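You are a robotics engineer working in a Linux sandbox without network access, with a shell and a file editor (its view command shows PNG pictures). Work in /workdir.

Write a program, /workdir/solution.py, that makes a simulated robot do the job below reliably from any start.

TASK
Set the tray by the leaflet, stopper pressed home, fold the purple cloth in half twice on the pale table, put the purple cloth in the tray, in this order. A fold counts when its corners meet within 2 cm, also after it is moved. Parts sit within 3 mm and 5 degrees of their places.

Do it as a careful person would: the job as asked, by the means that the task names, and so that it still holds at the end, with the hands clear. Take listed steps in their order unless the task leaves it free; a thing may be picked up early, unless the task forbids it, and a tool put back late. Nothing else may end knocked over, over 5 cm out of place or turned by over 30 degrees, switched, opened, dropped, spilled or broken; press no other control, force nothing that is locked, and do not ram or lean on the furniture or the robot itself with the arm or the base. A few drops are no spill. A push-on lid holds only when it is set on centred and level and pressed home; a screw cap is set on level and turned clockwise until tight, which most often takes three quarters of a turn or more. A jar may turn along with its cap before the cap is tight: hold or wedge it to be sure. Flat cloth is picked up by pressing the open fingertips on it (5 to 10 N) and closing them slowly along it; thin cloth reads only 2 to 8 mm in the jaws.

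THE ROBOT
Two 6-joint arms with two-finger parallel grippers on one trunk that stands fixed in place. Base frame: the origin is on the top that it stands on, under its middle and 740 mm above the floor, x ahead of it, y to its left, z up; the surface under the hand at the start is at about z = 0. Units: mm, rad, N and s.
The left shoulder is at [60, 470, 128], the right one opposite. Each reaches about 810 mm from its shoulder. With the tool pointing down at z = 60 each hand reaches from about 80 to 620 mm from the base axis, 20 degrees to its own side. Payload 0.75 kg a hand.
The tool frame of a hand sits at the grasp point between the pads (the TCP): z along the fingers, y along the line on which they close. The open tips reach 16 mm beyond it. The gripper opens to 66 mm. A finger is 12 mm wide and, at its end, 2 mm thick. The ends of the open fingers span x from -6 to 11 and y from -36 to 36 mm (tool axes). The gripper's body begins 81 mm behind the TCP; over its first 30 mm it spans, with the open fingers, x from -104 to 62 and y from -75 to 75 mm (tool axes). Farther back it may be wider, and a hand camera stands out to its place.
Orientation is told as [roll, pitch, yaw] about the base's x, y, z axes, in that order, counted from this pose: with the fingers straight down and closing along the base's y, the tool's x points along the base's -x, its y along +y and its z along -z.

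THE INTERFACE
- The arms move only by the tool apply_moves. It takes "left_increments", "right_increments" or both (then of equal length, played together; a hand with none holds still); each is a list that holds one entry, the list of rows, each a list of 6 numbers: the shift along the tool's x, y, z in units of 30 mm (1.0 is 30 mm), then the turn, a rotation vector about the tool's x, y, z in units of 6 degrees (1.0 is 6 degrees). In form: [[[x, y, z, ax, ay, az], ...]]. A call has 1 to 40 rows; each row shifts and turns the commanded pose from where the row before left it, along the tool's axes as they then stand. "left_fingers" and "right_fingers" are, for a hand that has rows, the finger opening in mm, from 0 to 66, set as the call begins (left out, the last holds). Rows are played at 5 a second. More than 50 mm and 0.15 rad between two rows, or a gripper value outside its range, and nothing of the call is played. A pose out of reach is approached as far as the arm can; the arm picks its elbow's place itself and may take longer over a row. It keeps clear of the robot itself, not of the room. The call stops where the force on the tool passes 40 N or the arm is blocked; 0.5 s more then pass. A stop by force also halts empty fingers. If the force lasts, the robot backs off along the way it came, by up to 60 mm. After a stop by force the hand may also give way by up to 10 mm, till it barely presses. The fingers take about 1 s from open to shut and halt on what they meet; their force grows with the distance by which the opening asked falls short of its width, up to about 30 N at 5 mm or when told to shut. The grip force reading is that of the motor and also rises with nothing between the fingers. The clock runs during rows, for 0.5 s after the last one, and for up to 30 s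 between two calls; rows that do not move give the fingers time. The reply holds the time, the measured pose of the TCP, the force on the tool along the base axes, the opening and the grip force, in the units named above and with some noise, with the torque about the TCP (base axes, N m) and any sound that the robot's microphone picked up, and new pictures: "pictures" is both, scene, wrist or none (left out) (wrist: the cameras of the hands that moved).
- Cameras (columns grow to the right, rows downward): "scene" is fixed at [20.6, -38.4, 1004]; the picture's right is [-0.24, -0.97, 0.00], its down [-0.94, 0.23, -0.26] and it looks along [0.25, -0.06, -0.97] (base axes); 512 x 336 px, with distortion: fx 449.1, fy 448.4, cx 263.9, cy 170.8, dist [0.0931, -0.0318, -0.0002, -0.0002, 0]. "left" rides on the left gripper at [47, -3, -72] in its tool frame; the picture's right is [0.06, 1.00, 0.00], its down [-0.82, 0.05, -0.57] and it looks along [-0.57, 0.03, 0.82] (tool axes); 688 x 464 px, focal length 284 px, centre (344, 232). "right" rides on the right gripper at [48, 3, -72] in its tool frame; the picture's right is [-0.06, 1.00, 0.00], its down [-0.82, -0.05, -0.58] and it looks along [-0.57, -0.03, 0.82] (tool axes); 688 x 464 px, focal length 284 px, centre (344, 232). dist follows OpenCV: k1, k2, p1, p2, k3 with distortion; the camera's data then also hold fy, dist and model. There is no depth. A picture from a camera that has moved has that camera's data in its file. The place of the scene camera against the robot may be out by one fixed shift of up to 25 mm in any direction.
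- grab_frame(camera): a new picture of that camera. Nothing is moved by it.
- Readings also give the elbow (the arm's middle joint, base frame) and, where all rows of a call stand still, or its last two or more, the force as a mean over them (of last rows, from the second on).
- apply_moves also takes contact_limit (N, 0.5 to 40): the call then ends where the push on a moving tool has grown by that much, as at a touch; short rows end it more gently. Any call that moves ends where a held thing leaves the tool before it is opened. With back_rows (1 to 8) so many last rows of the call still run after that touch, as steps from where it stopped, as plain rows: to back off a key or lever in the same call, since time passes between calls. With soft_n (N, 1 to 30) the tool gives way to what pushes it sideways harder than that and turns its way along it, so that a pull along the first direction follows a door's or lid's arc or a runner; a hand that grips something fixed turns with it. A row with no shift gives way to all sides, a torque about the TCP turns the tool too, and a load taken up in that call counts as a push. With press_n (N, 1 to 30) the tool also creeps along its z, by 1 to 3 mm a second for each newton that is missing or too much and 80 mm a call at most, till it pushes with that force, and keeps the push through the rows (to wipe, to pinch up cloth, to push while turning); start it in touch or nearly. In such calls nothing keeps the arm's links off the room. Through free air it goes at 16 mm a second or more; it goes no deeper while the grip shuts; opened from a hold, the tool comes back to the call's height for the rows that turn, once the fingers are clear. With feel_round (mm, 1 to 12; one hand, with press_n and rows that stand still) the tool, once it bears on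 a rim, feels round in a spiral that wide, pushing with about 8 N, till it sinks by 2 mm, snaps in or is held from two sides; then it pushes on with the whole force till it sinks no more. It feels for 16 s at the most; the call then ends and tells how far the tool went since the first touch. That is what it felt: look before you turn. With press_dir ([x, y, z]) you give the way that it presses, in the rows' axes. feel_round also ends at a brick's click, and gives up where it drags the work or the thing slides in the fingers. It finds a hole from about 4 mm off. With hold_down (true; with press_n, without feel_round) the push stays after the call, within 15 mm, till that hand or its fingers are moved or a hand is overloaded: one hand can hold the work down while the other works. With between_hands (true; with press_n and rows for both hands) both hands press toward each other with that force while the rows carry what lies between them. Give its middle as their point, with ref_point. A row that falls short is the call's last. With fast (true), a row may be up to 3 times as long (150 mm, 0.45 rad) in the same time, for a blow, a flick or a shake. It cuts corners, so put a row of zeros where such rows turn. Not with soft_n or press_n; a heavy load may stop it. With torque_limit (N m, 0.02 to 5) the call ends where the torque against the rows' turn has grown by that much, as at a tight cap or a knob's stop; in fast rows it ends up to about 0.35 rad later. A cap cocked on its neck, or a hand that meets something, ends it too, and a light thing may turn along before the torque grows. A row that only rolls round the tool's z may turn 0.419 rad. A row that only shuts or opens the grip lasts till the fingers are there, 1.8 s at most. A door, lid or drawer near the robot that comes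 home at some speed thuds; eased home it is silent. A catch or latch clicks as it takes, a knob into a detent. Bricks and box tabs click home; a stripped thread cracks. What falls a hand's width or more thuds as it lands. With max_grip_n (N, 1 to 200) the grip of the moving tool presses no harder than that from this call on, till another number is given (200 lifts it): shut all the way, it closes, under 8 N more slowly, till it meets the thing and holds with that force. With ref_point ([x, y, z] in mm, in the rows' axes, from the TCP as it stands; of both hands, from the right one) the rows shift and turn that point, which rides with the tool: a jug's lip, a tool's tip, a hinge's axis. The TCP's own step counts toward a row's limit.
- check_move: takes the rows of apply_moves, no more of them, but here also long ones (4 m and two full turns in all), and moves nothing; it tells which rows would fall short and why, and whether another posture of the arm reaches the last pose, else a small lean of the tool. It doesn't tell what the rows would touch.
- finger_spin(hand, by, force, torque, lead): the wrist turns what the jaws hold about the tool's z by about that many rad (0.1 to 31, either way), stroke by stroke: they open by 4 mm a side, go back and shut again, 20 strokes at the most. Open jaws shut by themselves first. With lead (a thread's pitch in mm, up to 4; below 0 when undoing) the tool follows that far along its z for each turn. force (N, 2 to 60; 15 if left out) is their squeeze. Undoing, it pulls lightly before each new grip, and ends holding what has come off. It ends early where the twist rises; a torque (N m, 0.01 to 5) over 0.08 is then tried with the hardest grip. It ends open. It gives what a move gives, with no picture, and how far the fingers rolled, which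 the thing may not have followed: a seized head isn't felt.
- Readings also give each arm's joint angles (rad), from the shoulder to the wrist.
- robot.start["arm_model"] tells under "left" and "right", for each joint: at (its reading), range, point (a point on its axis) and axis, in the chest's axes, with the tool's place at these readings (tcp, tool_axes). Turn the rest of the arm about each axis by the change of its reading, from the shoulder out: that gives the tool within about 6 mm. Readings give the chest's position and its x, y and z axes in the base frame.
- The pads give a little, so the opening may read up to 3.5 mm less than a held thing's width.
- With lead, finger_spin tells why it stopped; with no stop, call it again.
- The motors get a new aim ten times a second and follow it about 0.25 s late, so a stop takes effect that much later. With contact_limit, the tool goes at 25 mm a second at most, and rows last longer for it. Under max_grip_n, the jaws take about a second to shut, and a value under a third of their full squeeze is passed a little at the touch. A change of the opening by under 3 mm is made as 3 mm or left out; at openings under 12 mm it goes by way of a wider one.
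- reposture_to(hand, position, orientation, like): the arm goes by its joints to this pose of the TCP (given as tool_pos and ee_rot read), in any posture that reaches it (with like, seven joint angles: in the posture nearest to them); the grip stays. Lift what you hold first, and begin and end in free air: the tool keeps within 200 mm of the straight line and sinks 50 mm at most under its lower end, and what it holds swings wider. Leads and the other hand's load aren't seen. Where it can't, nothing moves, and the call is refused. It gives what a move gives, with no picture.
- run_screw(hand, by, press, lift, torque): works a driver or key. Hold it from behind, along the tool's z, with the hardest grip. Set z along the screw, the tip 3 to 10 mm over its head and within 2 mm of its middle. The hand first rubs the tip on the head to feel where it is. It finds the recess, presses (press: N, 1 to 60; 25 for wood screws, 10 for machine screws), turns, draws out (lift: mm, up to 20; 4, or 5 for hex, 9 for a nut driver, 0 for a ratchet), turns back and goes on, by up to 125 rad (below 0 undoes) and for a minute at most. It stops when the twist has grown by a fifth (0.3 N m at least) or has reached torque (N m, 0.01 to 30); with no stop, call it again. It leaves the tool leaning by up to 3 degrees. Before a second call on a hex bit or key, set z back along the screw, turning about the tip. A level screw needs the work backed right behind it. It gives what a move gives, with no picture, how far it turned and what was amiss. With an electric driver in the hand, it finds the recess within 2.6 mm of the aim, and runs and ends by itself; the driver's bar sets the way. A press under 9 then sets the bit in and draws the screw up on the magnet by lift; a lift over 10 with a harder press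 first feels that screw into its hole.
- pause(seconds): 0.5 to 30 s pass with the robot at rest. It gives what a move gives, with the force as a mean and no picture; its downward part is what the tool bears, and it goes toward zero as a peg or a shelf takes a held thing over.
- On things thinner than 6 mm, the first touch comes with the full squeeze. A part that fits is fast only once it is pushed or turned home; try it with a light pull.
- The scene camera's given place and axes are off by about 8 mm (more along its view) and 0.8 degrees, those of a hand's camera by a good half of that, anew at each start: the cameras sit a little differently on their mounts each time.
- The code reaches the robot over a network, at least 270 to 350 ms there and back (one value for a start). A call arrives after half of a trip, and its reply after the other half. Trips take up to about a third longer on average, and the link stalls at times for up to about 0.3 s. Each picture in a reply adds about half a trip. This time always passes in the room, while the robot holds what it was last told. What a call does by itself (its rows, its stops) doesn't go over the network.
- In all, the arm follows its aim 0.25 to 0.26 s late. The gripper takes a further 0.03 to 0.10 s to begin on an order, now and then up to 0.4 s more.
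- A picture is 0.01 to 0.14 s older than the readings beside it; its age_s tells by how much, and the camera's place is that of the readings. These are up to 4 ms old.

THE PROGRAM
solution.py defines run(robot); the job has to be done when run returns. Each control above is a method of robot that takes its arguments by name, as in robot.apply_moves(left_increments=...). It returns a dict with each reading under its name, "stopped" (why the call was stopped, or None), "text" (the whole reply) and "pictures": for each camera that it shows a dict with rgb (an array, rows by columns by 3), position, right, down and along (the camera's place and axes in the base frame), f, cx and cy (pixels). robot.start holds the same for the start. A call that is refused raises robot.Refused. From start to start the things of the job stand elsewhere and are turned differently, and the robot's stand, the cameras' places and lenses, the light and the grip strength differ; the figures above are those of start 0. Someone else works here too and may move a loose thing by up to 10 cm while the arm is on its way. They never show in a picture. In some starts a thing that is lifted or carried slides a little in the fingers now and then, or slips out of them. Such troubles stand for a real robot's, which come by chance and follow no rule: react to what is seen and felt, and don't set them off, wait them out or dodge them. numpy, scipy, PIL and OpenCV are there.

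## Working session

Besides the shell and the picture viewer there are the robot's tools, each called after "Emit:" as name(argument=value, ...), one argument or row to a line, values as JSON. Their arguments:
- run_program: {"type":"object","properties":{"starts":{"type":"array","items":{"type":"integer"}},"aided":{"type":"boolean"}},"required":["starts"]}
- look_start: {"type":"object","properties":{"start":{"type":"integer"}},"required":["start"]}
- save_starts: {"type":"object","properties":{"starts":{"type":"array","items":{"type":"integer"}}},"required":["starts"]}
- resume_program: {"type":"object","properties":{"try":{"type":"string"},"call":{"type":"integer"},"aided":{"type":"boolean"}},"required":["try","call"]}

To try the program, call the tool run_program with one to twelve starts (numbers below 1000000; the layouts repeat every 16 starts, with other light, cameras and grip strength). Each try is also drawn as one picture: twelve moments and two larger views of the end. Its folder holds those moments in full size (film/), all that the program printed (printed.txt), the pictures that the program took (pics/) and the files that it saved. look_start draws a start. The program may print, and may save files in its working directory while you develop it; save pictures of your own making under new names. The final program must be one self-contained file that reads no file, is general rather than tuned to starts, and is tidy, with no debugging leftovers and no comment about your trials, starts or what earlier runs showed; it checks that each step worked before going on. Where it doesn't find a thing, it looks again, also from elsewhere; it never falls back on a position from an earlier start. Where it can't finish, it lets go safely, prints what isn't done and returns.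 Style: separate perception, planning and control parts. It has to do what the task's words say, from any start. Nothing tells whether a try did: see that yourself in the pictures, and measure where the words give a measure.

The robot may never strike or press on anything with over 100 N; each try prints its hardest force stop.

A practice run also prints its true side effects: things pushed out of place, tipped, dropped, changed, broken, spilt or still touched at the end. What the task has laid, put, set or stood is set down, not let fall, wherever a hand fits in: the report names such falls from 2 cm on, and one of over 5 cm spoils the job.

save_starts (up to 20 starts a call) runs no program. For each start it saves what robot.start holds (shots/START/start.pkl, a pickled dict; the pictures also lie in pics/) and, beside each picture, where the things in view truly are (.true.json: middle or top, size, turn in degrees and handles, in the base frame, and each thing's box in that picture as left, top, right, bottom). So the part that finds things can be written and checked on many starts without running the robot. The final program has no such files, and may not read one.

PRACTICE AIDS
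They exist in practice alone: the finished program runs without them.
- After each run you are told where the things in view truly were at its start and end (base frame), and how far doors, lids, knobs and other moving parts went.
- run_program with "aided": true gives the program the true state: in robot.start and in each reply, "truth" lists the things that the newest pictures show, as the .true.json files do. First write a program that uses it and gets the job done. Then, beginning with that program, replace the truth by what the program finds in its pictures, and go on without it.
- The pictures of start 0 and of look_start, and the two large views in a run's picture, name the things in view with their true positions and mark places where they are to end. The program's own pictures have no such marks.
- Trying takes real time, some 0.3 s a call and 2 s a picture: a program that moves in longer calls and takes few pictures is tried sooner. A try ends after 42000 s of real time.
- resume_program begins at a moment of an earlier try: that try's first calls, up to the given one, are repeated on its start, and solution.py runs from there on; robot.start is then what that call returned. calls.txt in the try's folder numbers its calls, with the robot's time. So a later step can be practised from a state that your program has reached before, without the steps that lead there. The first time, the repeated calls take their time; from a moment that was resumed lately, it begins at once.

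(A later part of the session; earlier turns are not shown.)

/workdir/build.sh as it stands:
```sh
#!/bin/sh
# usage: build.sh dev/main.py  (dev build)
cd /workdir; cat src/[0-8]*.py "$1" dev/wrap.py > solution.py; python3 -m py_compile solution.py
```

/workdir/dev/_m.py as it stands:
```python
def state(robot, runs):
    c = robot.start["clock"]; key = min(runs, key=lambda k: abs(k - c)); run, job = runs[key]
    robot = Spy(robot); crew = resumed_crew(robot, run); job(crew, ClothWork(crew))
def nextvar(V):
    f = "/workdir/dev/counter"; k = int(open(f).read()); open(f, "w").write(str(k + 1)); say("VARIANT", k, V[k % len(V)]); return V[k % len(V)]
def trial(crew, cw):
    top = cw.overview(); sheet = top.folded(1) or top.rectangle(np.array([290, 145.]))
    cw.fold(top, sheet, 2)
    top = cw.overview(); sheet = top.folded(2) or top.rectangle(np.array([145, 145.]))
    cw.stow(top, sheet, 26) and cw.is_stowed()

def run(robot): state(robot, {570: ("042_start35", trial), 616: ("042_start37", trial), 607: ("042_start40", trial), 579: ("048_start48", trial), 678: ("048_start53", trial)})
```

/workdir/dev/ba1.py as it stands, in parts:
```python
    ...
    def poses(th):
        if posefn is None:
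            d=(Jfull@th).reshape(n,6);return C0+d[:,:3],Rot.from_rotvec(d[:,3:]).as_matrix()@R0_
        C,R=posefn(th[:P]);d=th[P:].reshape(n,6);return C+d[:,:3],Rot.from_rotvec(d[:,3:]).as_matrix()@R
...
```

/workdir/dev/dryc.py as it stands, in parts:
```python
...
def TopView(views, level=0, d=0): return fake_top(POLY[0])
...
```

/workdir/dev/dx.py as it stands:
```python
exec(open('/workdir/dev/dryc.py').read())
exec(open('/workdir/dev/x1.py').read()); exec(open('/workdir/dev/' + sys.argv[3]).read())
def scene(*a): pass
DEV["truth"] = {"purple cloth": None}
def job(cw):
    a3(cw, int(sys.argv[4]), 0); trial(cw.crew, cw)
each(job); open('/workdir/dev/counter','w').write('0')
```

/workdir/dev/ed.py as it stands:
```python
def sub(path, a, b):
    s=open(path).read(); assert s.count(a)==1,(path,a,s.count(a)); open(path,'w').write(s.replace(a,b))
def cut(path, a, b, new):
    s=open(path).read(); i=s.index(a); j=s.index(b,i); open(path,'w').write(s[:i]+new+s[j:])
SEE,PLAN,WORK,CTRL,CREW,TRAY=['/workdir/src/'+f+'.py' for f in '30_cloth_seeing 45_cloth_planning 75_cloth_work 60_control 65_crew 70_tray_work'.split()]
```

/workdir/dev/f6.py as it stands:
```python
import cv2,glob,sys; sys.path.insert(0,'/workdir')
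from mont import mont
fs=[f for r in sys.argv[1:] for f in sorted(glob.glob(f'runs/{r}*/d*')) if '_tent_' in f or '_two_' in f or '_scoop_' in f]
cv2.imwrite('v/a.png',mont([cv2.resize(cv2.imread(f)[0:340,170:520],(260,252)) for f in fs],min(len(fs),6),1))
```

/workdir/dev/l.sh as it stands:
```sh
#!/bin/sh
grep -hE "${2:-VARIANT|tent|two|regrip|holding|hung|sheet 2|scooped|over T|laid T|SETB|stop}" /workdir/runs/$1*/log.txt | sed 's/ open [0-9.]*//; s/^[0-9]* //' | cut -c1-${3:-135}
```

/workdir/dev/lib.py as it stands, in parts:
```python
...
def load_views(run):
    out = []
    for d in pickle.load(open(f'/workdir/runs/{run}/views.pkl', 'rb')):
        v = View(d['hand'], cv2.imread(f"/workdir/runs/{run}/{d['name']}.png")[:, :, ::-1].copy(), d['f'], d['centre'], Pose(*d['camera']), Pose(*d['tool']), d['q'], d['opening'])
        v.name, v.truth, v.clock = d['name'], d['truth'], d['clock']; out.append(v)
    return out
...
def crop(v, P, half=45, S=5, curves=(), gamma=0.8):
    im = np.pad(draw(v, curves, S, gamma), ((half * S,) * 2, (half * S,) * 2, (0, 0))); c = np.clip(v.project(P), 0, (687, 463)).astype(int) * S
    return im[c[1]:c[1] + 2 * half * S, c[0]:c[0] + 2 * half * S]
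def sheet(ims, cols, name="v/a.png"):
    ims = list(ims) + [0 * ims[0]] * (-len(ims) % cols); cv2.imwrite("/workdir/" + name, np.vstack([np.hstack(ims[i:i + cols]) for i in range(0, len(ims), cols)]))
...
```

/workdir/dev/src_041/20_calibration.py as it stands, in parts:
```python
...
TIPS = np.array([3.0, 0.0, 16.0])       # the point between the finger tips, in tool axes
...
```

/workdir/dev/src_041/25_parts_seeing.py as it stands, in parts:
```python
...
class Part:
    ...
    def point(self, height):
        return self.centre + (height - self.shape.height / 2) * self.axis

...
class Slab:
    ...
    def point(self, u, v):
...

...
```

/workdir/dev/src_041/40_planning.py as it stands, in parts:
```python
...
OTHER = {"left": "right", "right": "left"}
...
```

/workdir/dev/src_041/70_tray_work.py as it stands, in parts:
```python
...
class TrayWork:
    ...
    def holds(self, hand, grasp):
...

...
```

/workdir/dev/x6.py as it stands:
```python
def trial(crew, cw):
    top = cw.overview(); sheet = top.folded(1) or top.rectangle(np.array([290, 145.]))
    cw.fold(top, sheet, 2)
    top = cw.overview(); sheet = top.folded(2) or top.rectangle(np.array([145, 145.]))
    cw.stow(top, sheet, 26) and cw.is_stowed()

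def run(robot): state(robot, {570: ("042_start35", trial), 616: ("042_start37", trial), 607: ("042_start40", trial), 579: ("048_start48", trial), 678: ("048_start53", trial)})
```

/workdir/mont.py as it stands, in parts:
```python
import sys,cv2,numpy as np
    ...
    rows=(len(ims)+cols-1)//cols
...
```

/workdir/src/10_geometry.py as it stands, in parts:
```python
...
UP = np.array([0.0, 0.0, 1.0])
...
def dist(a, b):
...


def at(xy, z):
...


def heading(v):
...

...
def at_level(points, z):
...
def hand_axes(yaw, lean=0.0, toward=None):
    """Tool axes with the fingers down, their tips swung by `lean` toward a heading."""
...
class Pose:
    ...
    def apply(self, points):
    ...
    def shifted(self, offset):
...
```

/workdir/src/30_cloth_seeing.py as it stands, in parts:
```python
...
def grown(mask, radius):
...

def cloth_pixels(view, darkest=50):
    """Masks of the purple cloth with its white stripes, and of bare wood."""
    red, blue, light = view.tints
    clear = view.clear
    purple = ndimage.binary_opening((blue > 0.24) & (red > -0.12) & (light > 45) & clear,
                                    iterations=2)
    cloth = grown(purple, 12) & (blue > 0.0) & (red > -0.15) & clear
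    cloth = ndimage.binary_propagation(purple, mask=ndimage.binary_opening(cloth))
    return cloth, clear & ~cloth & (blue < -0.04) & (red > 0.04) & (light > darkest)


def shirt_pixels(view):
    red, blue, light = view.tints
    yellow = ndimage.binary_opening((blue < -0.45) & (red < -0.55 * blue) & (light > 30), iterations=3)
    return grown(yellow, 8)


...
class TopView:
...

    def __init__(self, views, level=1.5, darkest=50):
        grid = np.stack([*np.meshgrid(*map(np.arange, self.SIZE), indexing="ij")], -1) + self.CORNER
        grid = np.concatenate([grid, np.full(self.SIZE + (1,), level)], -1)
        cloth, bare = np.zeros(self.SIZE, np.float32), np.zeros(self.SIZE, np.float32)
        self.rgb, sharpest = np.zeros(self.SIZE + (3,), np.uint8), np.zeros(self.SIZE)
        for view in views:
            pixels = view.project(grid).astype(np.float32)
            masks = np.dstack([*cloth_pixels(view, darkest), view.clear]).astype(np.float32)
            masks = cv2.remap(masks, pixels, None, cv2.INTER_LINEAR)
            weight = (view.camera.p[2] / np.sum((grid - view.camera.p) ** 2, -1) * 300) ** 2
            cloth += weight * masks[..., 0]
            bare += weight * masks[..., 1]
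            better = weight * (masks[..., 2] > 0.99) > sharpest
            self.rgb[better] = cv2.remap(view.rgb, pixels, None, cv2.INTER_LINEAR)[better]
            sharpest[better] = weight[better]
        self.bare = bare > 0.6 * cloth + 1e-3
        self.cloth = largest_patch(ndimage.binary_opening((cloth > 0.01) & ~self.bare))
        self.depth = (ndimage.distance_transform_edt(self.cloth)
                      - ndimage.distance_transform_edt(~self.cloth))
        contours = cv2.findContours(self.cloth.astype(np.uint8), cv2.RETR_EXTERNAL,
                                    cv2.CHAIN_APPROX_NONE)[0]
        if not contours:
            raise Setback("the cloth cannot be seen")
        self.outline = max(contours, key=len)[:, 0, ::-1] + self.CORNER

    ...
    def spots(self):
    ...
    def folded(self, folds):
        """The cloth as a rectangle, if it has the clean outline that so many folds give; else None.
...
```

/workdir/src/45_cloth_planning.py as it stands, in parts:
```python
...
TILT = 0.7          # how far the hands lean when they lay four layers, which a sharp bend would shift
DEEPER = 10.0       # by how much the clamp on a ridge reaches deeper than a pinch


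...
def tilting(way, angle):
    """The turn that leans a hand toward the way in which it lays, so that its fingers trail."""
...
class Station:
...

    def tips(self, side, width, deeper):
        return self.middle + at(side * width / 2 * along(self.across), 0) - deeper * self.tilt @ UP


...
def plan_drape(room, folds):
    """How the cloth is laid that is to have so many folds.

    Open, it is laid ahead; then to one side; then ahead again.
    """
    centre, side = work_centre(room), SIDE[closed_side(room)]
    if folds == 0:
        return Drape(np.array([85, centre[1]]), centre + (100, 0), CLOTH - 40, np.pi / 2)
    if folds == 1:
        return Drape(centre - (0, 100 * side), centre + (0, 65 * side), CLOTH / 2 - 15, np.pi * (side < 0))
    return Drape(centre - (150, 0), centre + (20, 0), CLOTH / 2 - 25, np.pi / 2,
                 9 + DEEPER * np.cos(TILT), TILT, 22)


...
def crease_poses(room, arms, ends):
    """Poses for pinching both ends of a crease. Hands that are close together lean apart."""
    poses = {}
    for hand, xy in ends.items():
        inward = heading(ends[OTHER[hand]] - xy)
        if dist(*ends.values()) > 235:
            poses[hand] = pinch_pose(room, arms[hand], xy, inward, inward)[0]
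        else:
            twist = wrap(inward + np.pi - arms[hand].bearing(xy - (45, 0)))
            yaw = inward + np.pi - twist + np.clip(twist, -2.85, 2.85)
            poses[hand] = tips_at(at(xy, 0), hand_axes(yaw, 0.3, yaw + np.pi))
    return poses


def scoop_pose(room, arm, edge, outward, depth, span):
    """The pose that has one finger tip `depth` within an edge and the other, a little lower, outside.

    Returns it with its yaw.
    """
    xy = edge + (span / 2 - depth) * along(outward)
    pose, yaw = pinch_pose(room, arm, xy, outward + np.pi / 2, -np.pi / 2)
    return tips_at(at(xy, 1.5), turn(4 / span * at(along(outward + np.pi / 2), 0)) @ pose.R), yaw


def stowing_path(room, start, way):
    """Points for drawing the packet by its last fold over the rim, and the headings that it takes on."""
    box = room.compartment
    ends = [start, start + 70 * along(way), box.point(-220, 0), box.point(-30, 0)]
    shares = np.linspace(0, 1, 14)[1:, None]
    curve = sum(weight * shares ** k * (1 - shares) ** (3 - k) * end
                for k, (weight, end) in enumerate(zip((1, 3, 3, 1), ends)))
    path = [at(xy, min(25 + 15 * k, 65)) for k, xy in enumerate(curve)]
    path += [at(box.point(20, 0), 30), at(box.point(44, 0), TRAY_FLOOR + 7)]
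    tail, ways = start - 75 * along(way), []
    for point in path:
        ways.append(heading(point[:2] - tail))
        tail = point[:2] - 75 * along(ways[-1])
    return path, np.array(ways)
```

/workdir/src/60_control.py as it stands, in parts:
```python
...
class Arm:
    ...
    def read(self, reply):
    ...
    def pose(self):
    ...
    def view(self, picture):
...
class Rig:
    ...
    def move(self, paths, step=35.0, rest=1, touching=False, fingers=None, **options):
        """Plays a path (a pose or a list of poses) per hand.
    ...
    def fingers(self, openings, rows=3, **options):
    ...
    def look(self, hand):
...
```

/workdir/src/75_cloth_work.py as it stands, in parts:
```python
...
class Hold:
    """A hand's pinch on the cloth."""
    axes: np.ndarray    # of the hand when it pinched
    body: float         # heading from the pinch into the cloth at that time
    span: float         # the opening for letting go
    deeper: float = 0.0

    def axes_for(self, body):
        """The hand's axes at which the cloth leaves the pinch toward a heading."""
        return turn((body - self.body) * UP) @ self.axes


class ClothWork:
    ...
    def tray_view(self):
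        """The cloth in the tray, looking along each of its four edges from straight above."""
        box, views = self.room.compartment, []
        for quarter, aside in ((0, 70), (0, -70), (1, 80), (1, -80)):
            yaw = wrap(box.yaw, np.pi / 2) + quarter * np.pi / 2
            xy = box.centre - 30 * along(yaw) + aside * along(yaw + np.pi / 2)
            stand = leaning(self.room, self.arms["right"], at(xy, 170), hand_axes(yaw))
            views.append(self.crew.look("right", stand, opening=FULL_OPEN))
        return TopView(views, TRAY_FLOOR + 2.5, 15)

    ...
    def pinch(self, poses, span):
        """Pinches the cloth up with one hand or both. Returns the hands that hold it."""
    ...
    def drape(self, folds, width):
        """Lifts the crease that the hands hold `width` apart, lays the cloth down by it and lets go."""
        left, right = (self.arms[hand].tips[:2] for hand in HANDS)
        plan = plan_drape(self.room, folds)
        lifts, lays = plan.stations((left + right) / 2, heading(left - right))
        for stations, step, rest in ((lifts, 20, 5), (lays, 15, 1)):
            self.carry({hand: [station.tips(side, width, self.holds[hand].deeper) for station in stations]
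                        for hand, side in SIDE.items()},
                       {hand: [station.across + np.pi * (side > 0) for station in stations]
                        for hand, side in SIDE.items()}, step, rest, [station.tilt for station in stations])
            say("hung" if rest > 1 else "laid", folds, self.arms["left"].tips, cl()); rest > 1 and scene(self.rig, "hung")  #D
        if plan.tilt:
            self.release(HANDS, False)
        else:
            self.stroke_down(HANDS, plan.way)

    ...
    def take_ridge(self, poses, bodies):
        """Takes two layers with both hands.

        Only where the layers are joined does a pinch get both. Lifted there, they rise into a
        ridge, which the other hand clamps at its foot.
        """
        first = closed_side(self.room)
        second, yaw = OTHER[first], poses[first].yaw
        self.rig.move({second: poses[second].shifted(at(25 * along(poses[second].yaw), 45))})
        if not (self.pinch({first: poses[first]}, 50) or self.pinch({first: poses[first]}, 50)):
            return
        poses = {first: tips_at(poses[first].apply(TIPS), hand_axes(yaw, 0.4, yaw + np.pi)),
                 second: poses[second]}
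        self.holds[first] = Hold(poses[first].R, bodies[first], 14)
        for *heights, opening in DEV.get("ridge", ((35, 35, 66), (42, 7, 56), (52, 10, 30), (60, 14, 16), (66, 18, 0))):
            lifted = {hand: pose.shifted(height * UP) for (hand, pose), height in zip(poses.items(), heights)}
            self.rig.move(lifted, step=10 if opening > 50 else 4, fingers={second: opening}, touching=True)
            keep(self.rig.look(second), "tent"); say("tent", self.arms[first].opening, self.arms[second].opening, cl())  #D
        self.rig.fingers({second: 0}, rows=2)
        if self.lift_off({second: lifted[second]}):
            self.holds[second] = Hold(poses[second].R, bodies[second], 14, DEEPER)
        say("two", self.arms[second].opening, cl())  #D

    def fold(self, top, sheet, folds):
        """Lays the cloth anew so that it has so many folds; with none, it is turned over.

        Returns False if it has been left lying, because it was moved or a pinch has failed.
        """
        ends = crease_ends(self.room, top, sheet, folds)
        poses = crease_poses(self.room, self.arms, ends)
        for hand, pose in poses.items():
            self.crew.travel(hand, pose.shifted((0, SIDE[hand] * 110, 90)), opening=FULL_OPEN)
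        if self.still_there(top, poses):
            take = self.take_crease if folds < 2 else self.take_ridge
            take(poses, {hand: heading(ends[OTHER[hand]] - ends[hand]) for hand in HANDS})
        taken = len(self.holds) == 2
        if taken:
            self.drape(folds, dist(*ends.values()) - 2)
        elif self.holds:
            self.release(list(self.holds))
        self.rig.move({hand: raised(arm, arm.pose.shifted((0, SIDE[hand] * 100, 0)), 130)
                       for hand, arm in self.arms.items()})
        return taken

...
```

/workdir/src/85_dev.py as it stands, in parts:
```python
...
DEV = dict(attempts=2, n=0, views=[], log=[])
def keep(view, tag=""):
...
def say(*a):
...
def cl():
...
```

View /workdir/v/a.png

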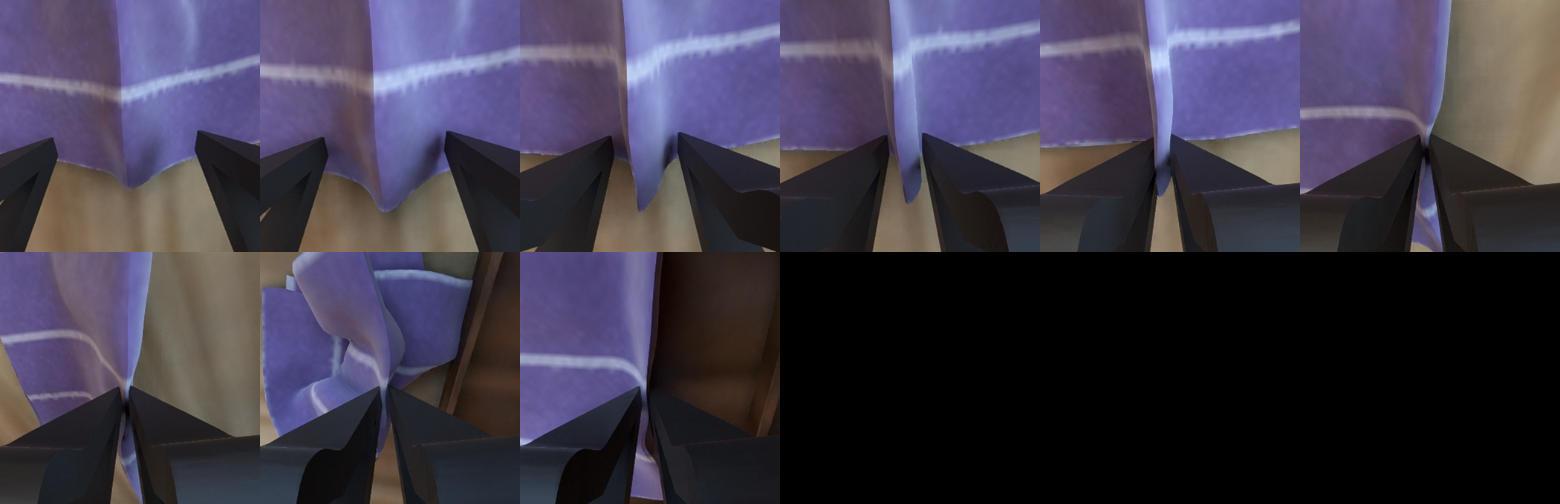

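```bash
cd /workdir; python3 - <<'EOF'
exec(open('dev/ed.py').read())
cut(WORK,'''        second, yaw = OTHER[first], poses[first].yaw
''','''    def fold(self''','''        second = OTHER[first]
        if not (self.pinch({first: poses[first]}, 50) or self.pinch({first: poses[first]}, 50)):
            return
        self.holds[first] = Hold(poses[first].R, bodies[first], 14)
        ridge = sloping(poses, first)
        self.rig.move({first: ridge[first], second: ridge[second].shifted(40 * UP)}, step=10)
        for height, opening in ((5, 56), (11, 30), (17, 16), (22, 0)):
            lifted = {hand: pose.shifted(height * UP) for hand, pose in ridge.items()}
            self.rig.move(lifted, step=10 if opening > 50 else 2, fingers={second: opening}, touching=True)
            keep(self.rig.look(second), "tent"); say("tent", self.arms[first].opening, self.arms[second].opening, cl())  #D
        self.rig.fingers({second: 0}, rows=2)
        if self.arms[second].opening > 1.0:
            self.holds[second] = Hold(poses[second].R, bodies[second], 14)
        keep(self.rig.look(first), "two")  #D

''')
sub(WORK,"    deeper: float = 0.0\n","")
sub(WORK,"station.tips(side, width, self.holds[hand].deeper)","station.tips(side, width)")
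sub(PLAN,"def tips(self, side, width, deeper):","def tips(self, side, width):")
sub(PLAN," - deeper * self.tilt @ UP","")
sub(PLAN,"DEEPER = 10.0       # by how much the clamp on a ridge reaches deeper than a pinch\n","SLOPE = 0.35        # of the ridge that rises behind a lifted pinch\n")
sub(PLAN,"np.pi / 2,\n                 9 + DEEPER * np.cos(TILT), TILT, 22)","np.pi / 2, 10, TILT, 22)")
sub(PLAN,"hand_axes(yaw, 0.3, yaw + np.pi))\n    return poses\n",'''hand_axes(yaw, 0.35, yaw + np.pi))
    return poses


def sloping(poses, high):
    """The poses at the ends of a crease when one end has been lifted, as though all were one piece."""
    top, foot = (poses[hand].apply(TIPS) for hand in (high, OTHER[high]))
    slope, lifted = tilting(heading(foot - top), SLOPE), top + dist(top, foot) * np.sin(SLOPE) * UP
    return {hand: Pose(lifted + slope @ (pose.p - top), slope @ pose.R) for hand, pose in poses.items()}
''')
sub(PLAN,"outward + np.pi / 2, -np.pi / 2)","outward + np.pi / 2)")
EOF
./build.sh dev/_m.py; python3 dev/dx.py "range(16)" q x6.py 1 | cut -c1-200
```

```text
0 ok None [275. -35.] 622 [53, 11] []
1 ok None [275.  -5.] 627 [53, 11] []
2 ok None [275.  -5.] 630 [53, 11] []
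3 ok None [275. -10.] 627 [53, 11] []
4 ok None [275. -50.] 621 [53, 11] []
5 ok None [275. -55.] 621 [54, 10] []
6 ok None [275.   5.] 626 [53, 11] []
7 ok None [275.  20.] 625 [54, 11] []
8 ok None [275.   0.] 626 [53, 11] []
9 ok None [275.  20.] 626 [53, 11] []
10 ok None [275. -10.] 621 [54, 11] []
11 ok None [275.  10.] 623 [53, 10] []
12 ok None [275. -60.] 620 [52, 10] []
13 ok None [275.   0.] 624 [53, 11] []
14 ok None [270.6 -10. ] 631 [53, 11] []
15 ok None [275. -10.] 622 [53, 11] []
```

Emit:
resume_program(
  try="042_start35",
  call=233,
  aided=true,
)

```text
start 35: the program ran to its end; ended at 704 s after 58 calls; force stops 0; side effects: none; picture: runs/054_start35/film.png
truly, at the start (base frame, mm): compress tray middle [347.0, -368.0, 11.0], turned -87.0 degrees; teal flask middle [365.0, 183.0, 44.0], turned 147.0 degrees; dipping bowl middle [443.0, 32.0, 21.0], turned 80.0 degrees; cork stopper middle [338.0, 238.0, 21.0], turned -93.0 degrees; purple cloth middle [350.0, 4.0, 19.0], its own corners [[378.0, 50.0, 1.0], [365.0, -74.0, 1.0], [311.0, 62.0, 22.0], [327.0, 128.0, 2.0]], 23% lying open; pale table top [335.0, -60.0, 0.0], turned -90.0 degrees; tray top [344.0, -323.0, 8.0], turned -87.0 degrees; small board middle [328.0, 239.0, 10.0], turned -93.0 degrees; leaflet middle [616.0, -51.0, 133.0], turned -92.0 degrees; yellow t-shirt middle [323.0, 445.0, 35.0], its own corners (two of the hem, then the upper outer ends) [[262.0, 443.0, 2.0], [320.0, 448.0, 1.0], [357.0, 352.0, 1.0], [280.0, 516.0, 1.0]], the middle of its top edge [407.0, 431.0, 2.0], 19% lying open
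truly, at the end (base frame, mm): compress tray middle [347.0, -368.0, 11.0], turned -87.0 degrees; teal flask middle [406.0, -466.0, 44.0], turned 42.0 degrees; dipping bowl middle [309.0, -472.0, 29.0], turned 66.0 degrees; cork stopper middle [406.0, -466.0, 81.0], turned 164.0 degrees; purple cloth middle [345.0, -314.0, 11.0], its own corners [[277.0, -241.0, 11.0], [281.0, -245.0, 12.0], [278.0, -245.0, 9.0], [277.0, -241.0, 10.0]], 26% lying open; pale table top [335.0, -60.0, 0.0], turned -90.0 degrees; tray top [344.0, -323.0, 8.0], turned -87.0 degrees; yellow t-shirt middle [323.0, 445.0, 35.0], its own corners (two of the hem, then the upper outer ends) [[262.0, 443.0, 2.0], [320.0, 448.0, 1.0], [357.0, 352.0, 1.0], [280.0, 516.0, 1.0]], the middle of its top edge [407.0, 431.0, 2.0], 19% lying open; small board middle [327.0, 240.0, 10.0], turned -93.0 degrees; leaflet middle [616.0, -51.0, 133.0], turned -92.0 degrees
```

Emit:
resume_program(
  try="042_start35",
  call=233,
  aided=true,
)

```text
start 35: the program ran to its end; ended at 710 s after 59 calls; force stops 0; side effects: none; picture: runs/055_start35/film.png
truly, at the start (base frame, mm): compress tray middle [347.0, -368.0, 11.0], turned -87.0 degrees; teal flask middle [365.0, 183.0, 44.0], turned 147.0 degrees; dipping bowl middle [443.0, 32.0, 21.0], turned 80.0 degrees; cork stopper middle [338.0, 238.0, 21.0], turned -93.0 degrees; purple cloth middle [350.0, 4.0, 19.0], its own corners [[378.0, 50.0, 1.0], [365.0, -74.0, 1.0], [311.0, 62.0, 22.0], [327.0, 128.0, 2.0]], 23% lying open; pale table top [335.0, -60.0, 0.0], turned -90.0 degrees; tray top [344.0, -323.0, 8.0], turned -87.0 degrees; small board middle [328.0, 239.0, 10.0], turned -93.0 degrees; leaflet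 middle [616.0, -51.0, 133.0], turned -92.0 degrees; yellow t-shirt middle [323.0, 445.0, 35.0], its own corners (two of the hem, then the upper outer ends) [[262.0, 443.0, 2.0], [320.0, 448.0, 1.0], [357.0, 352.0, 1.0], [280.0, 516.0, 1.0]], the middle of its top edge [407.0, 431.0, 2.0], 19% lying open
truly, at the end (base frame, mm): compress tray middle [347.0, -368.0, 11.0], turned -87.0 degrees; teal flask middle [406.0, -466.0, 44.0], turned 42.0 degrees; dipping bowl middle [309.0, -472.0, 29.0], turned 66.0 degrees; cork stopper middle [406.0, -466.0, 81.0], turned 164.0 degrees; purple cloth middle [336.0, -306.0, 11.0], its own corners [[260.0, -240.0, 10.0], [264.0, -242.0, 12.0], [264.0, -244.0, 9.0], [263.0, -239.0, 9.0]], 26% lying open; pale table top [335.0, -60.0, 0.0], turned -90.0 degrees; tray top [344.0, -323.0, 8.0], turned -87.0 degrees; yellow t-shirt middle [323.0, 445.0, 35.0], its own corners (two of the hem, then the upper outer ends) [[262.0, 443.0, 2.0], [320.0, 448.0, 1.0], [357.0, 352.0, 1.0], [280.0, 516.0, 1.0]], the middle of its top edge [407.0, 431.0, 2.0], 19% lying open; small board middle [327.0, 240.0, 10.0], turned -93.0 degrees; leaflet middle [616.0, -51.0, 133.0], turned -92.0 degrees
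```

```bash
cd /workdir && for r in 054 055; do dev/l.sh $r | grep -vE "holding \(\(right|tent [0-9.]* [0-9][0-9]"; done; python3 dev/f6.py 054 055
```

```text
t=615 tent 2.4 3.2 cloth (151 -15 1) (154 -13 2) (384 -24 2) (385 -28 1) top 75
t=625 holding ((left 2.4 29.7) (right 3.2 30))
t=625 hung 2 [125 45 151] cloth (118 -89 22) (113 -85 26) (144 -85 26) (125 -88 22) top 172
t=631 holding ((left 2.4 29.6) (right 3.6 30.1))
t=646 sheet 2 [256 -18.9] [6.0 4.5] 4.43 0.933 [4.5 6.4 3.2 4.3] [2.4 2.5 2.7 1.9] TRUE pairs 3 5 max 9
t=672 scooped 2.8 TRUE pairs 3 4 max 8 cloth (192 -89 3) (198 -85 4) (198 -87 1) (191 -87 1) top 27
t=676 over TRUE pairs 2 3 max 7 cloth (240 -70 2) (247 -70 4) (247 -71 1) (241 -68 1) top 90
t=680 over TRUE pairs 1 3 max 7 cloth (257 -92 3) (261 -97 4) (260 -98 1) (258 -92 2) top 84
t=685 over TRUE pairs 1 4 max 7 cloth (277 -242 11) (281 -246 12) (278 -245 9) (277 -241 10) top 39
t=704 sheet 2 [346 -319] [5.5 10.0] -2.01 0.856 [1.4 5.7 1.9 4.0] [5.3 2.3 3.6 2.4] TRUE pairs 1 4 max 6
t=619 tent 3.6 3.2 cloth (152 -16 1) (154 -14 2) (386 -24 2) (387 -28 1) top 75
t=629 holding ((left 3.6 7.8) (right 3.2 29.8))
t=629 hung 2 [126 45 150] cloth (123 -89 21) (113 -84 24) (146 -86 26) (130 -88 21) top 170
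t=635 holding ((left 3.6 8) (right 3.2 29.5))
t=650 sheet 2 [256 -20.5] [6.0 5.0] 4.86 0.939 [4.0 6.9 3.3 4.1] [2.3 2.2 2.4 2.1] TRUE pairs 4 4 max 8
t=678 scooped 2.8 TRUE pairs 4 4 max 8 cloth (189 -98 2) (193 -94 4) (195 -94 1) (187 -95 1) top 29
t=682 over TRUE pairs 4 5 max 8 cloth (237 -83 3) (241 -80 4) (245 -82 1) (237 -80 1) top 91
t=686 over TRUE pairs 3 5 max 9 cloth (243 -97 2) (247 -98 4) (248 -103 1) (245 -95 1) top 81
t=691 over TRUE pairs 3 4 max 6 cloth (260 -240 10) (264 -242 12) (264 -244 9) (263 -240 9) top 34
t=710 sheet 2 [338 -310] [5.5 12.5] 4.14 0.855 [1.6 5.8 2.5 4.2] [5.2 1.9 3.7 2.0] TRUE pairs 3 4 max 6
```

```bash
cd /workdir; sed -i 's|CLOTH / 2 - 25, np.pi / 2, 10, TILT, 22|CLOTH / 2 - 17, np.pi / 2, 10, TILT, 28|' src/45_cloth_planning.py; grep -h " tray " runs/05[345]*/log.txt | cut -c1-130; cat dev/f4.py; python3 - <<'EOF'
exec(open('/workdir/dev/lib.py').read())
ims=[]
for run in ('055_start35',):
    vs=load_views(run)[-4:]; top=TopView(vs,10.5,15); c=at(top.spots.mean(0),10)
    ims+=[cv2.resize(crop(v,c,150,1,[at_level(top.outline,10.5)],.6),(380,380)) for v in vs]
sheet(ims,4)
EOF
```

```text
62 t=725 tray cloth (274 -228 12) (272 -236 13) (280 -236 9) (282 -228 11) open 0.26 top 23
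58 t=704 tray cloth (277 -241 11) (281 -245 12) (278 -245 9) (277 -241 10) open 0.26 top 21
59 t=710 tray cloth (260 -240 10) (264 -242 12) (264 -244 9) (263 -239 9) open 0.26 top 21
exec(open('/workdir/dev/lib.py').read())
ims=[]
for run in sys.argv[1:]:
    n=int(sorted(glob.glob(f'runs/{run}/d*_Ttray.png'))[-1].split('/')[-1][1:4])
    vs=[v for v in load_views(run) if n-4<int(v.name[1:4])<n]
    top=TopView(vs,TRAY_FLOOR+2.5); c=at(top.spots.mean(0),10)
    for v in vs:
        a,b=cloth_pixels(v); v2=replace(v,rgb=np.where((~a&~b)[...,None],(v.rgb//2+(0,60,0)).astype(np.uint8),v.rgb))
        ims.append(crop(v2,c,200,1,[at_level(top.outline,10.5)]+[np.array([p]) for p in v.truth['purple cloth']['own_corners']]))
sheet(ims,3)
```

View /workdir/v/a.png

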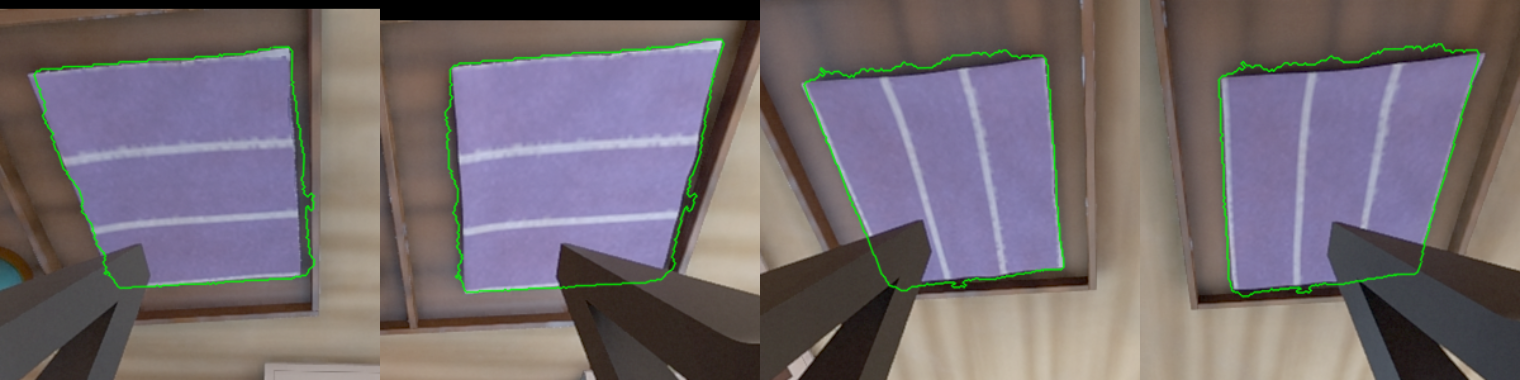

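```bash
cd /workdir && grep -n "def tints" -A12 src/2*.py | cut -d- -f3- ; python3 - <<'EOF'
exec(open('dev/ed.py').read())
cut(SEE,"def cloth_pixels","def shirt_pixels",'''def cloth_pixels(view, dark_ground=False):
    """Masks of the purple cloth with its white stripes, and of bare wood."""
    red, blue, light = view.tints
    clear = view.clear
    purple = ndimage.binary_opening((blue > 0.24) & (red > -0.12) & (light > 45) & clear,
                                    iterations=2)
    cloth = grown(purple, 12) & (blue > 0.0) & (red > -0.15) & clear
    if dark_ground and purple.any():
        cloth &= light > np.where(purple, 0.4, 0.6) * np.median(light[purple])
    cloth = ndimage.binary_propagation(purple & cloth, mask=ndimage.binary_opening(cloth))
    return cloth, clear & ~cloth & (dark_ground | (blue < -0.04) & (red > 0.04) & (light > 50))


''')
sub(SEE,"level=1.5, darkest=50)","level=1.5, dark_ground=False)")
sub(SEE,"cloth_pixels(view, darkest)","cloth_pixels(view, dark_ground)")
sub(WORK,"TRAY_FLOOR + 2.5, 15)","TRAY_FLOOR + 2.5, True)")
sub(PLAN,"box.point(20, 0), 30), at(box.point(44, 0)","box.point(26, 0), 30), at(box.point(52, 0)")
sub(PLAN,"box.point(-30, 0)]","box.point(-24, 0)]")
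exec(open('/workdir/dev/lib.py').read())
DEV['echo']=1; os.chdir('/tmp')
for run in ('050_start35','052_start35','053_start35','054_start35','055_start35',):
    vs=load_views(run)[-4:]; DEV['truth']=vs[-1].truth; TopView(vs,10.5,True).folded(2)
EOF
```

```text
src/20_calibration.py:45:    def tints(self):
        """Log ratios of red and of blue to green, and the brightness, for each pixel."""
        smooth = cv2.GaussianBlur(self.rgb.astype(np.float32), (0, 0), 0.7) + 4
        red, green, blue = np.moveaxis(smooth, -1, 0)
        return np.log(red / green), np.log(blue / green), smooth.max(-1)

    @cached_property
    def edges(self):
        """For each pixel, the colour gradient's products xx, xy and yy."""
        image = cv2.GaussianBlur(np.log(self.rgb.astype(np.float32) + 25), (0, 0), 0.7)
        image = 2 * image - image.mean(-1, keepdims=True)
        dx, dy = cv2.Sobel(image, -1, 1, 0) / 8, cv2.Sobel(image, -1, 0, 1) / 8
        return np.dstack([(dx * dx).sum(-1), (dx * dy).sum(-1), (dy * dy).sum(-1)])
sheet 2 [346 -328] [-7.5 2.5] 0.716 0.651 [2.8 1.1 13.6 1.6] [6.1 6.5 2.3 16.3] TRUE pairs 13 31 max 79
sheet 2 [344 -331] [-6.5 1.5] 0.716 0.789 [9.5 0.3 1.6 13.7] [2.9 1.7 6.8 3.8] TRUE pairs 13 15 max 71
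sheet 2 [341 -311] [2.5 3.0] -3.14 0.892 [4.3 1.1 5.2 5.0] [2.4 2.7 3.6 3.8] TRUE pairs 8 8 max 13
sheet 2 [346 -319] [3.0 2.0] -2.15 0.941 [0.6 1.9 0.4 2.3] [2.1 2.5 3.0 2.0] TRUE pairs 1 4 max 6
sheet 2 [338 -311] [3.0 2.5] 4 0.962 [1.3 1.9 -0.5 1.7] [2.4 1.6 1.5 2.0] TRUE pairs 3 4 max 6
```

```bash
cd /workdir; grep -vE "found (bowl|stopper)|holding|angles" runs/048_start39/log.txt | head -42 | cut -c1-150
```

```text
9 t=29 cal True Leaflet(foot=np.float64(482.0), slant=np.float64(-0.009999999999999787)) 323 [0.8 2.6]
9 t=29 found flask [330 152 35] tilt 3 sup 0.38 | err [-3.9 8.9 -0.7] 0
9 t=29 plan flask (left -1.89 21 False -2.36 [-0.0 0.0 -1.0] [150 -40 36] 0)
18 t=64 pinch (left) 40 (([0.8 -3.3 -0.2] 10.6)) 8.2 (3.8) (1.4)
32 t=114 found flask [331 150 33] tilt 0 sup 0.75 | err [-3.0 7.4 -2.6] 0
32 t=114 plan flask (left -0.0237 36 False -0.785 [0.0 0.0 -1.0] [130 -60 36] 0)
36 t=134 seen left flask [331 150 33] tilt 0 sup 0.71 | err [-3.2 7.4 -3.1] 0 last 0.701
42 t=144 gripped [-1.6 0.6 -2.0] 34.6 31.6
43 t=146 held [0.3 0.4 -1.5] [0.4 -0.0 0.0] 0.627
45 t=151 held [0.2 0.0 -0.2] [0.2 0.0 0.0] 0.627
52 t=161 lowered [-0.5 0.4 -1.8] [1.0 -5.6 13.4] 34.6
58 t=172 check flask [130 -60 33] tilt 0 sup 0.73 | err [1.8 2.1 -2.6] 0 [-241 357 -10.6]
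58 t=172 plan flask (right -0.481 36 False 1.31 [0.0 0.0 -1.0] [371 -417 44] 0)
61 t=186 seen right flask [130 -60 34] tilt 0 sup 0.73 | err [2.0 1.8 -1.9] 0 last 0.715
68 t=197 gripped [1.9 -0.1 -0.2] 34.6 32
69 t=198 held [-0.1 -0.3 -0.2] [0.2 0.0 0.0] 0.662
72 t=207 seat small ring [371 -417 11.5] tilt 0 sup 0.67 [0.1 -0.3 -1.5]
73 t=209 held [-0.6 0.3 2.3] [-0.4 0.0 -0.0] 0.69
85 t=225 lowered [4.7 0.7 -4.3] [-3.4 -1.7 38] 34.6
91 t=236 check flask [376 -417 42] tilt 0 sup 0.73 | err [11.9 6.4 -2.4] 0 [4.7 0.5 -0.9]
91 t=236 plan flask (right -1.21 36 False 0.262 [0.0 0.0 -1.0] [371 -417 42] 0)
94 t=244 seen right flask [376 -416 42] tilt 0 sup 0.74 | err [11.8 6.5 -2.4] 0 last 0.733
99 t=253 gripped [0.1 -0.2 -0.1] 34.3 32.2
100 t=254 held [2.2 0.0 -1.1] [-2.9 -0.0 0.1] 0.606
101 t=257   [stop] stopped in row 6 (right hand): the held thing left the tool; the commanded pose is now the measured one ()
101 t=257 SETBACK a move was cut short: stopped in row 6 (right hand): the held thing left the tool; the commanded pose is now the measured one
111 t=288 found flask [479 -387 15.3] tilt 91 sup 0.69 | err [10.9 10.1 -1.7] 91
111 t=288 plan flask None
111 t=288 SETBACK the flask cannot be taken
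122 t=340 found flask [479 -387 15.2] tilt 92 sup 0.69 | err [10.9 10.1 -1.8] 91
122 t=340 plan flask None
122 t=340 SETBACK the flask cannot be taken
133 t=392 found flask [507 81 37] tilt 30 sup 0.04 | err [39 478 20.0] 91
150 t=462 found flask [527 100 55] tilt 14 sup 0.38 | err [59 497 38] 91
150 t=462 plan flask None
150 t=462 SETBACK the flask cannot be taken
161 t=520 found None
178 t=596 found flask [525 101 56] tilt 13 sup 0.35 | err [57 498 39] 91
178 t=596 plan flask None
178 t=596 SETBACK the flask cannot be taken
189 t=652 found flask [502 83 41] tilt 31 sup 0.02 | err [34 480 23.5] 91
206 t=726 found None
```

```bash
cd /workdir && grep -B1 -E "\[stop\].*left the tool|SETBACK.*slipped" runs/0[234]*/log.txt | grep -v '^--' | sed 's/runs.//; s/.log.txt//; s/stopped in row//; s/; the commanded.*//' | cut -c1-110; grep -vE "found (bowl|flask)|holding|angles" runs/048_start45/log.txt | sed -n '/plan stopper/,$p' | head -24 | cut -c1-150
```

```text
028_start15-16 t=61 gripped [-0.6 -0.1 0.1] 33.9 32.9
028_start15:17 t=63   [stop]  4 (right hand): the held thing left the tool
029_start15-17 t=78 held [0.2 -0.3 0.6] [-1.5 -0.0 4.0] 0.678
029_start15:18 t=81   [stop]  8 (right hand): the held thing left the tool
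030_start10-237 t=812 seat flask [441 -452 27.6] tilt 10 sup 0.48 | err [5.5 -7.7 -64] 5 [0.0 -2.7 -4.6]
030_start10:238 t=819   [stop]  23 (right hand): the held thing left the tool
030_start10-238 t=819   [snd] heard: pop
030_start10:238 t=819 SETBACK a part has slipped out of the fingers
030_start2-226 t=525 overview lay1 1 cloth (409 -163 6) (123 -155 9) (124 136 3) (379 87 1) open 0.97 top 14
030_start2:234 t=544   [stop]  4 (left hand): the held thing left the tool
030_start2-264 t=632 pinch (left) 40 (([1.4 -1.2 1.2] 7.1)) 8 (2.5) (2.2)
030_start2:271 t=650   [stop]  4 (right hand): the held thing left the tool
030_start4-21 t=72 held [2.2 0.5 -1.1] [-3.4 -0.0 0.8] 0.289
030_start4:22 t=75   [stop]  5 (right hand): the held thing left the tool
030_start4-24 t=83 seat small ring [384 -472 24.1] tilt 0 sup 0.50 [24.8 3.4 7.1]
030_start4:24 t=83 SETBACK a part has slipped out of the fingers
030_start7-355 t=847 seat flask [371 -417 23.4] tilt 0 sup 0.40 | err [9.8 8.6 -71] 2 [-1.1 0.4 -7.9]
030_start7:356 t=853   [stop]  23 (right hand): the held thing left the tool
030_start7-356 t=853   [snd] heard: pop
030_start7:356 t=853 SETBACK a part has slipped out of the fingers
030_start7-621 t=1569 line right 322 cloth (202 -92 1) (188 21 1) (241 -193 14) (232 -212 9) open 0.35 top 65
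030_start7:632 t=1591   [stop]  4 (left hand): the held thing left the tool
032_start2-10 t=551 pinch (left) 40 (([-0.1 0.2 0.7] 9.5)) 8.1 (2.5) (2.5)
032_start2:16 t=568   [stop]  4 (right hand): the held thing left the tool
032_start2-33 t=607 hung cloth (304 -158 68) (255 -134 327) (260 126 298) (276 113 65) open 0.12 top 327
032_start2:34 t=614   [stop]  31 (left hand): the held thing left the tool
033_start10-219 t=579 pair cloth (402 -196 33) (242 16 13) (405 197 5) (214 -27 1) open 0.48 top 37
033_start10:226 t=596   [stop]  5 (left hand): the held thing left the tool
033_start13-143 t=333 line left 350 cloth (261 98 3) (251 -28 19) (229 117 6) (248 329 39) open 0.34 top 55
033_start13:155 t=359   [stop]  4 (right hand): the held thing left the tool
033_start14-120 t=256 gripped [0.5 1.0 1.2] 54.8 33
033_start14:121 t=258   [stop]  4 (right hand): the held thing left the tool
033_start4-123 t=281 gripped [0.9 -0.3 0.7] 55.4 33.1
033_start4:124 t=283   [stop]  4 (right hand): the held thing left the tool
042_start32-19 t=63 held [0.5 -0.4 0.9] [-0.4 0.0 0.1] 0.702
042_start32:20 t=66   [stop]  8 (right hand): the held thing left the tool
042_start32-347 t=977 pinch (right) 40 (([1.4 1.2 1.3] 5.3)) 8.2 (2.1) (1.8)
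042_start32:348 t=980   [stop]  11 (right hand): the held thing left the tool
042_start43-221 t=533 pair 262 cloth (238 -10 1) (404 -143 12) (193 21 1) (427 190 5) open 0.5 top 55
042_start43:227 t=548   [stop]  4 (left hand): the held thing left the tool
048_start39-100 t=254 held [2.2 0.0 -1.1] [-2.9 -0.0 0.1] 0.606
048_start39:101 t=257   [stop]  6 (right hand): the held thing left the tool
37 t=99 plan stopper (left -0.564 25 False -0.785 [0.0 0.0 -1.0] [150 40 11.0] 0)
41 t=109 seen left stopper [359 243 21.3] tilt 0 sup 0.69 | err [5.3 -2.4 0.3] 0 last 0.683
47 t=118 gripped [-1.0 0.9 -1.3] 23 33.3
48 t=120 held [0.4 0.4 -0.4] [-0.8 0.0 0.0] 0.526
50 t=124 held [-1.3 -0.1 2.6] [1.0 -0.0 -0.0] 0.596
51 t=126 held [-0.0 -0.1 -0.0] [-0.0 0.0 0.0] 0.6
54 t=130 lowered [1.1 -0.8 -1.8] [-0.3 3.5 9.5] 23
60 t=142 check stopper [151 40 10.7] tilt 0 sup 0.53 | err [2.9 -0.3 -0.3] 0 [-251 527 -68]
60 t=142 plan stopper (right -0.319 25 False 1.31 [0.0 0.0 -1.0] [402 -487 78] 0)
64 t=157 seen right stopper [151 40 9.8] tilt 0 sup 0.54 | err [2.7 -0.2 -1.2] 0 last 0.545
71 t=168 gripped [0.7 -0.7 0.2] 0 23.3
71 t=168 take failed [0.7 -0.7 0.2] 0
77 t=179 check stopper [147 39 -8.5] tilt 0 sup 0.09 | err [12.8 51 -19.5] 180 [-255 526 -87]
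87 t=213 found stopper [297 -528 12.0] tilt 121 sup 0.59 | err [163 -516 1.0] 180
87 t=213 plan stopper None
87 t=213 SETBACK the stopper cannot be taken
98 t=264 found stopper [303 -526 13.7] tilt 114 sup 0.61 | err [169 -514 2.7] 180
98 t=264 plan stopper None
98 t=264 SETBACK the stopper cannot be taken
109 t=316 found stopper [352 363 9.7] tilt 12 sup 0.54 | err [218 375 -1.3] 180
109 t=316 plan stopper None
109 t=316 SETBACK the stopper cannot be taken
120 t=370 found stopper [352 363 9.6] tilt 12 sup 0.54 | err [218 375 -1.4] 180
120 t=370 plan stopper None
```

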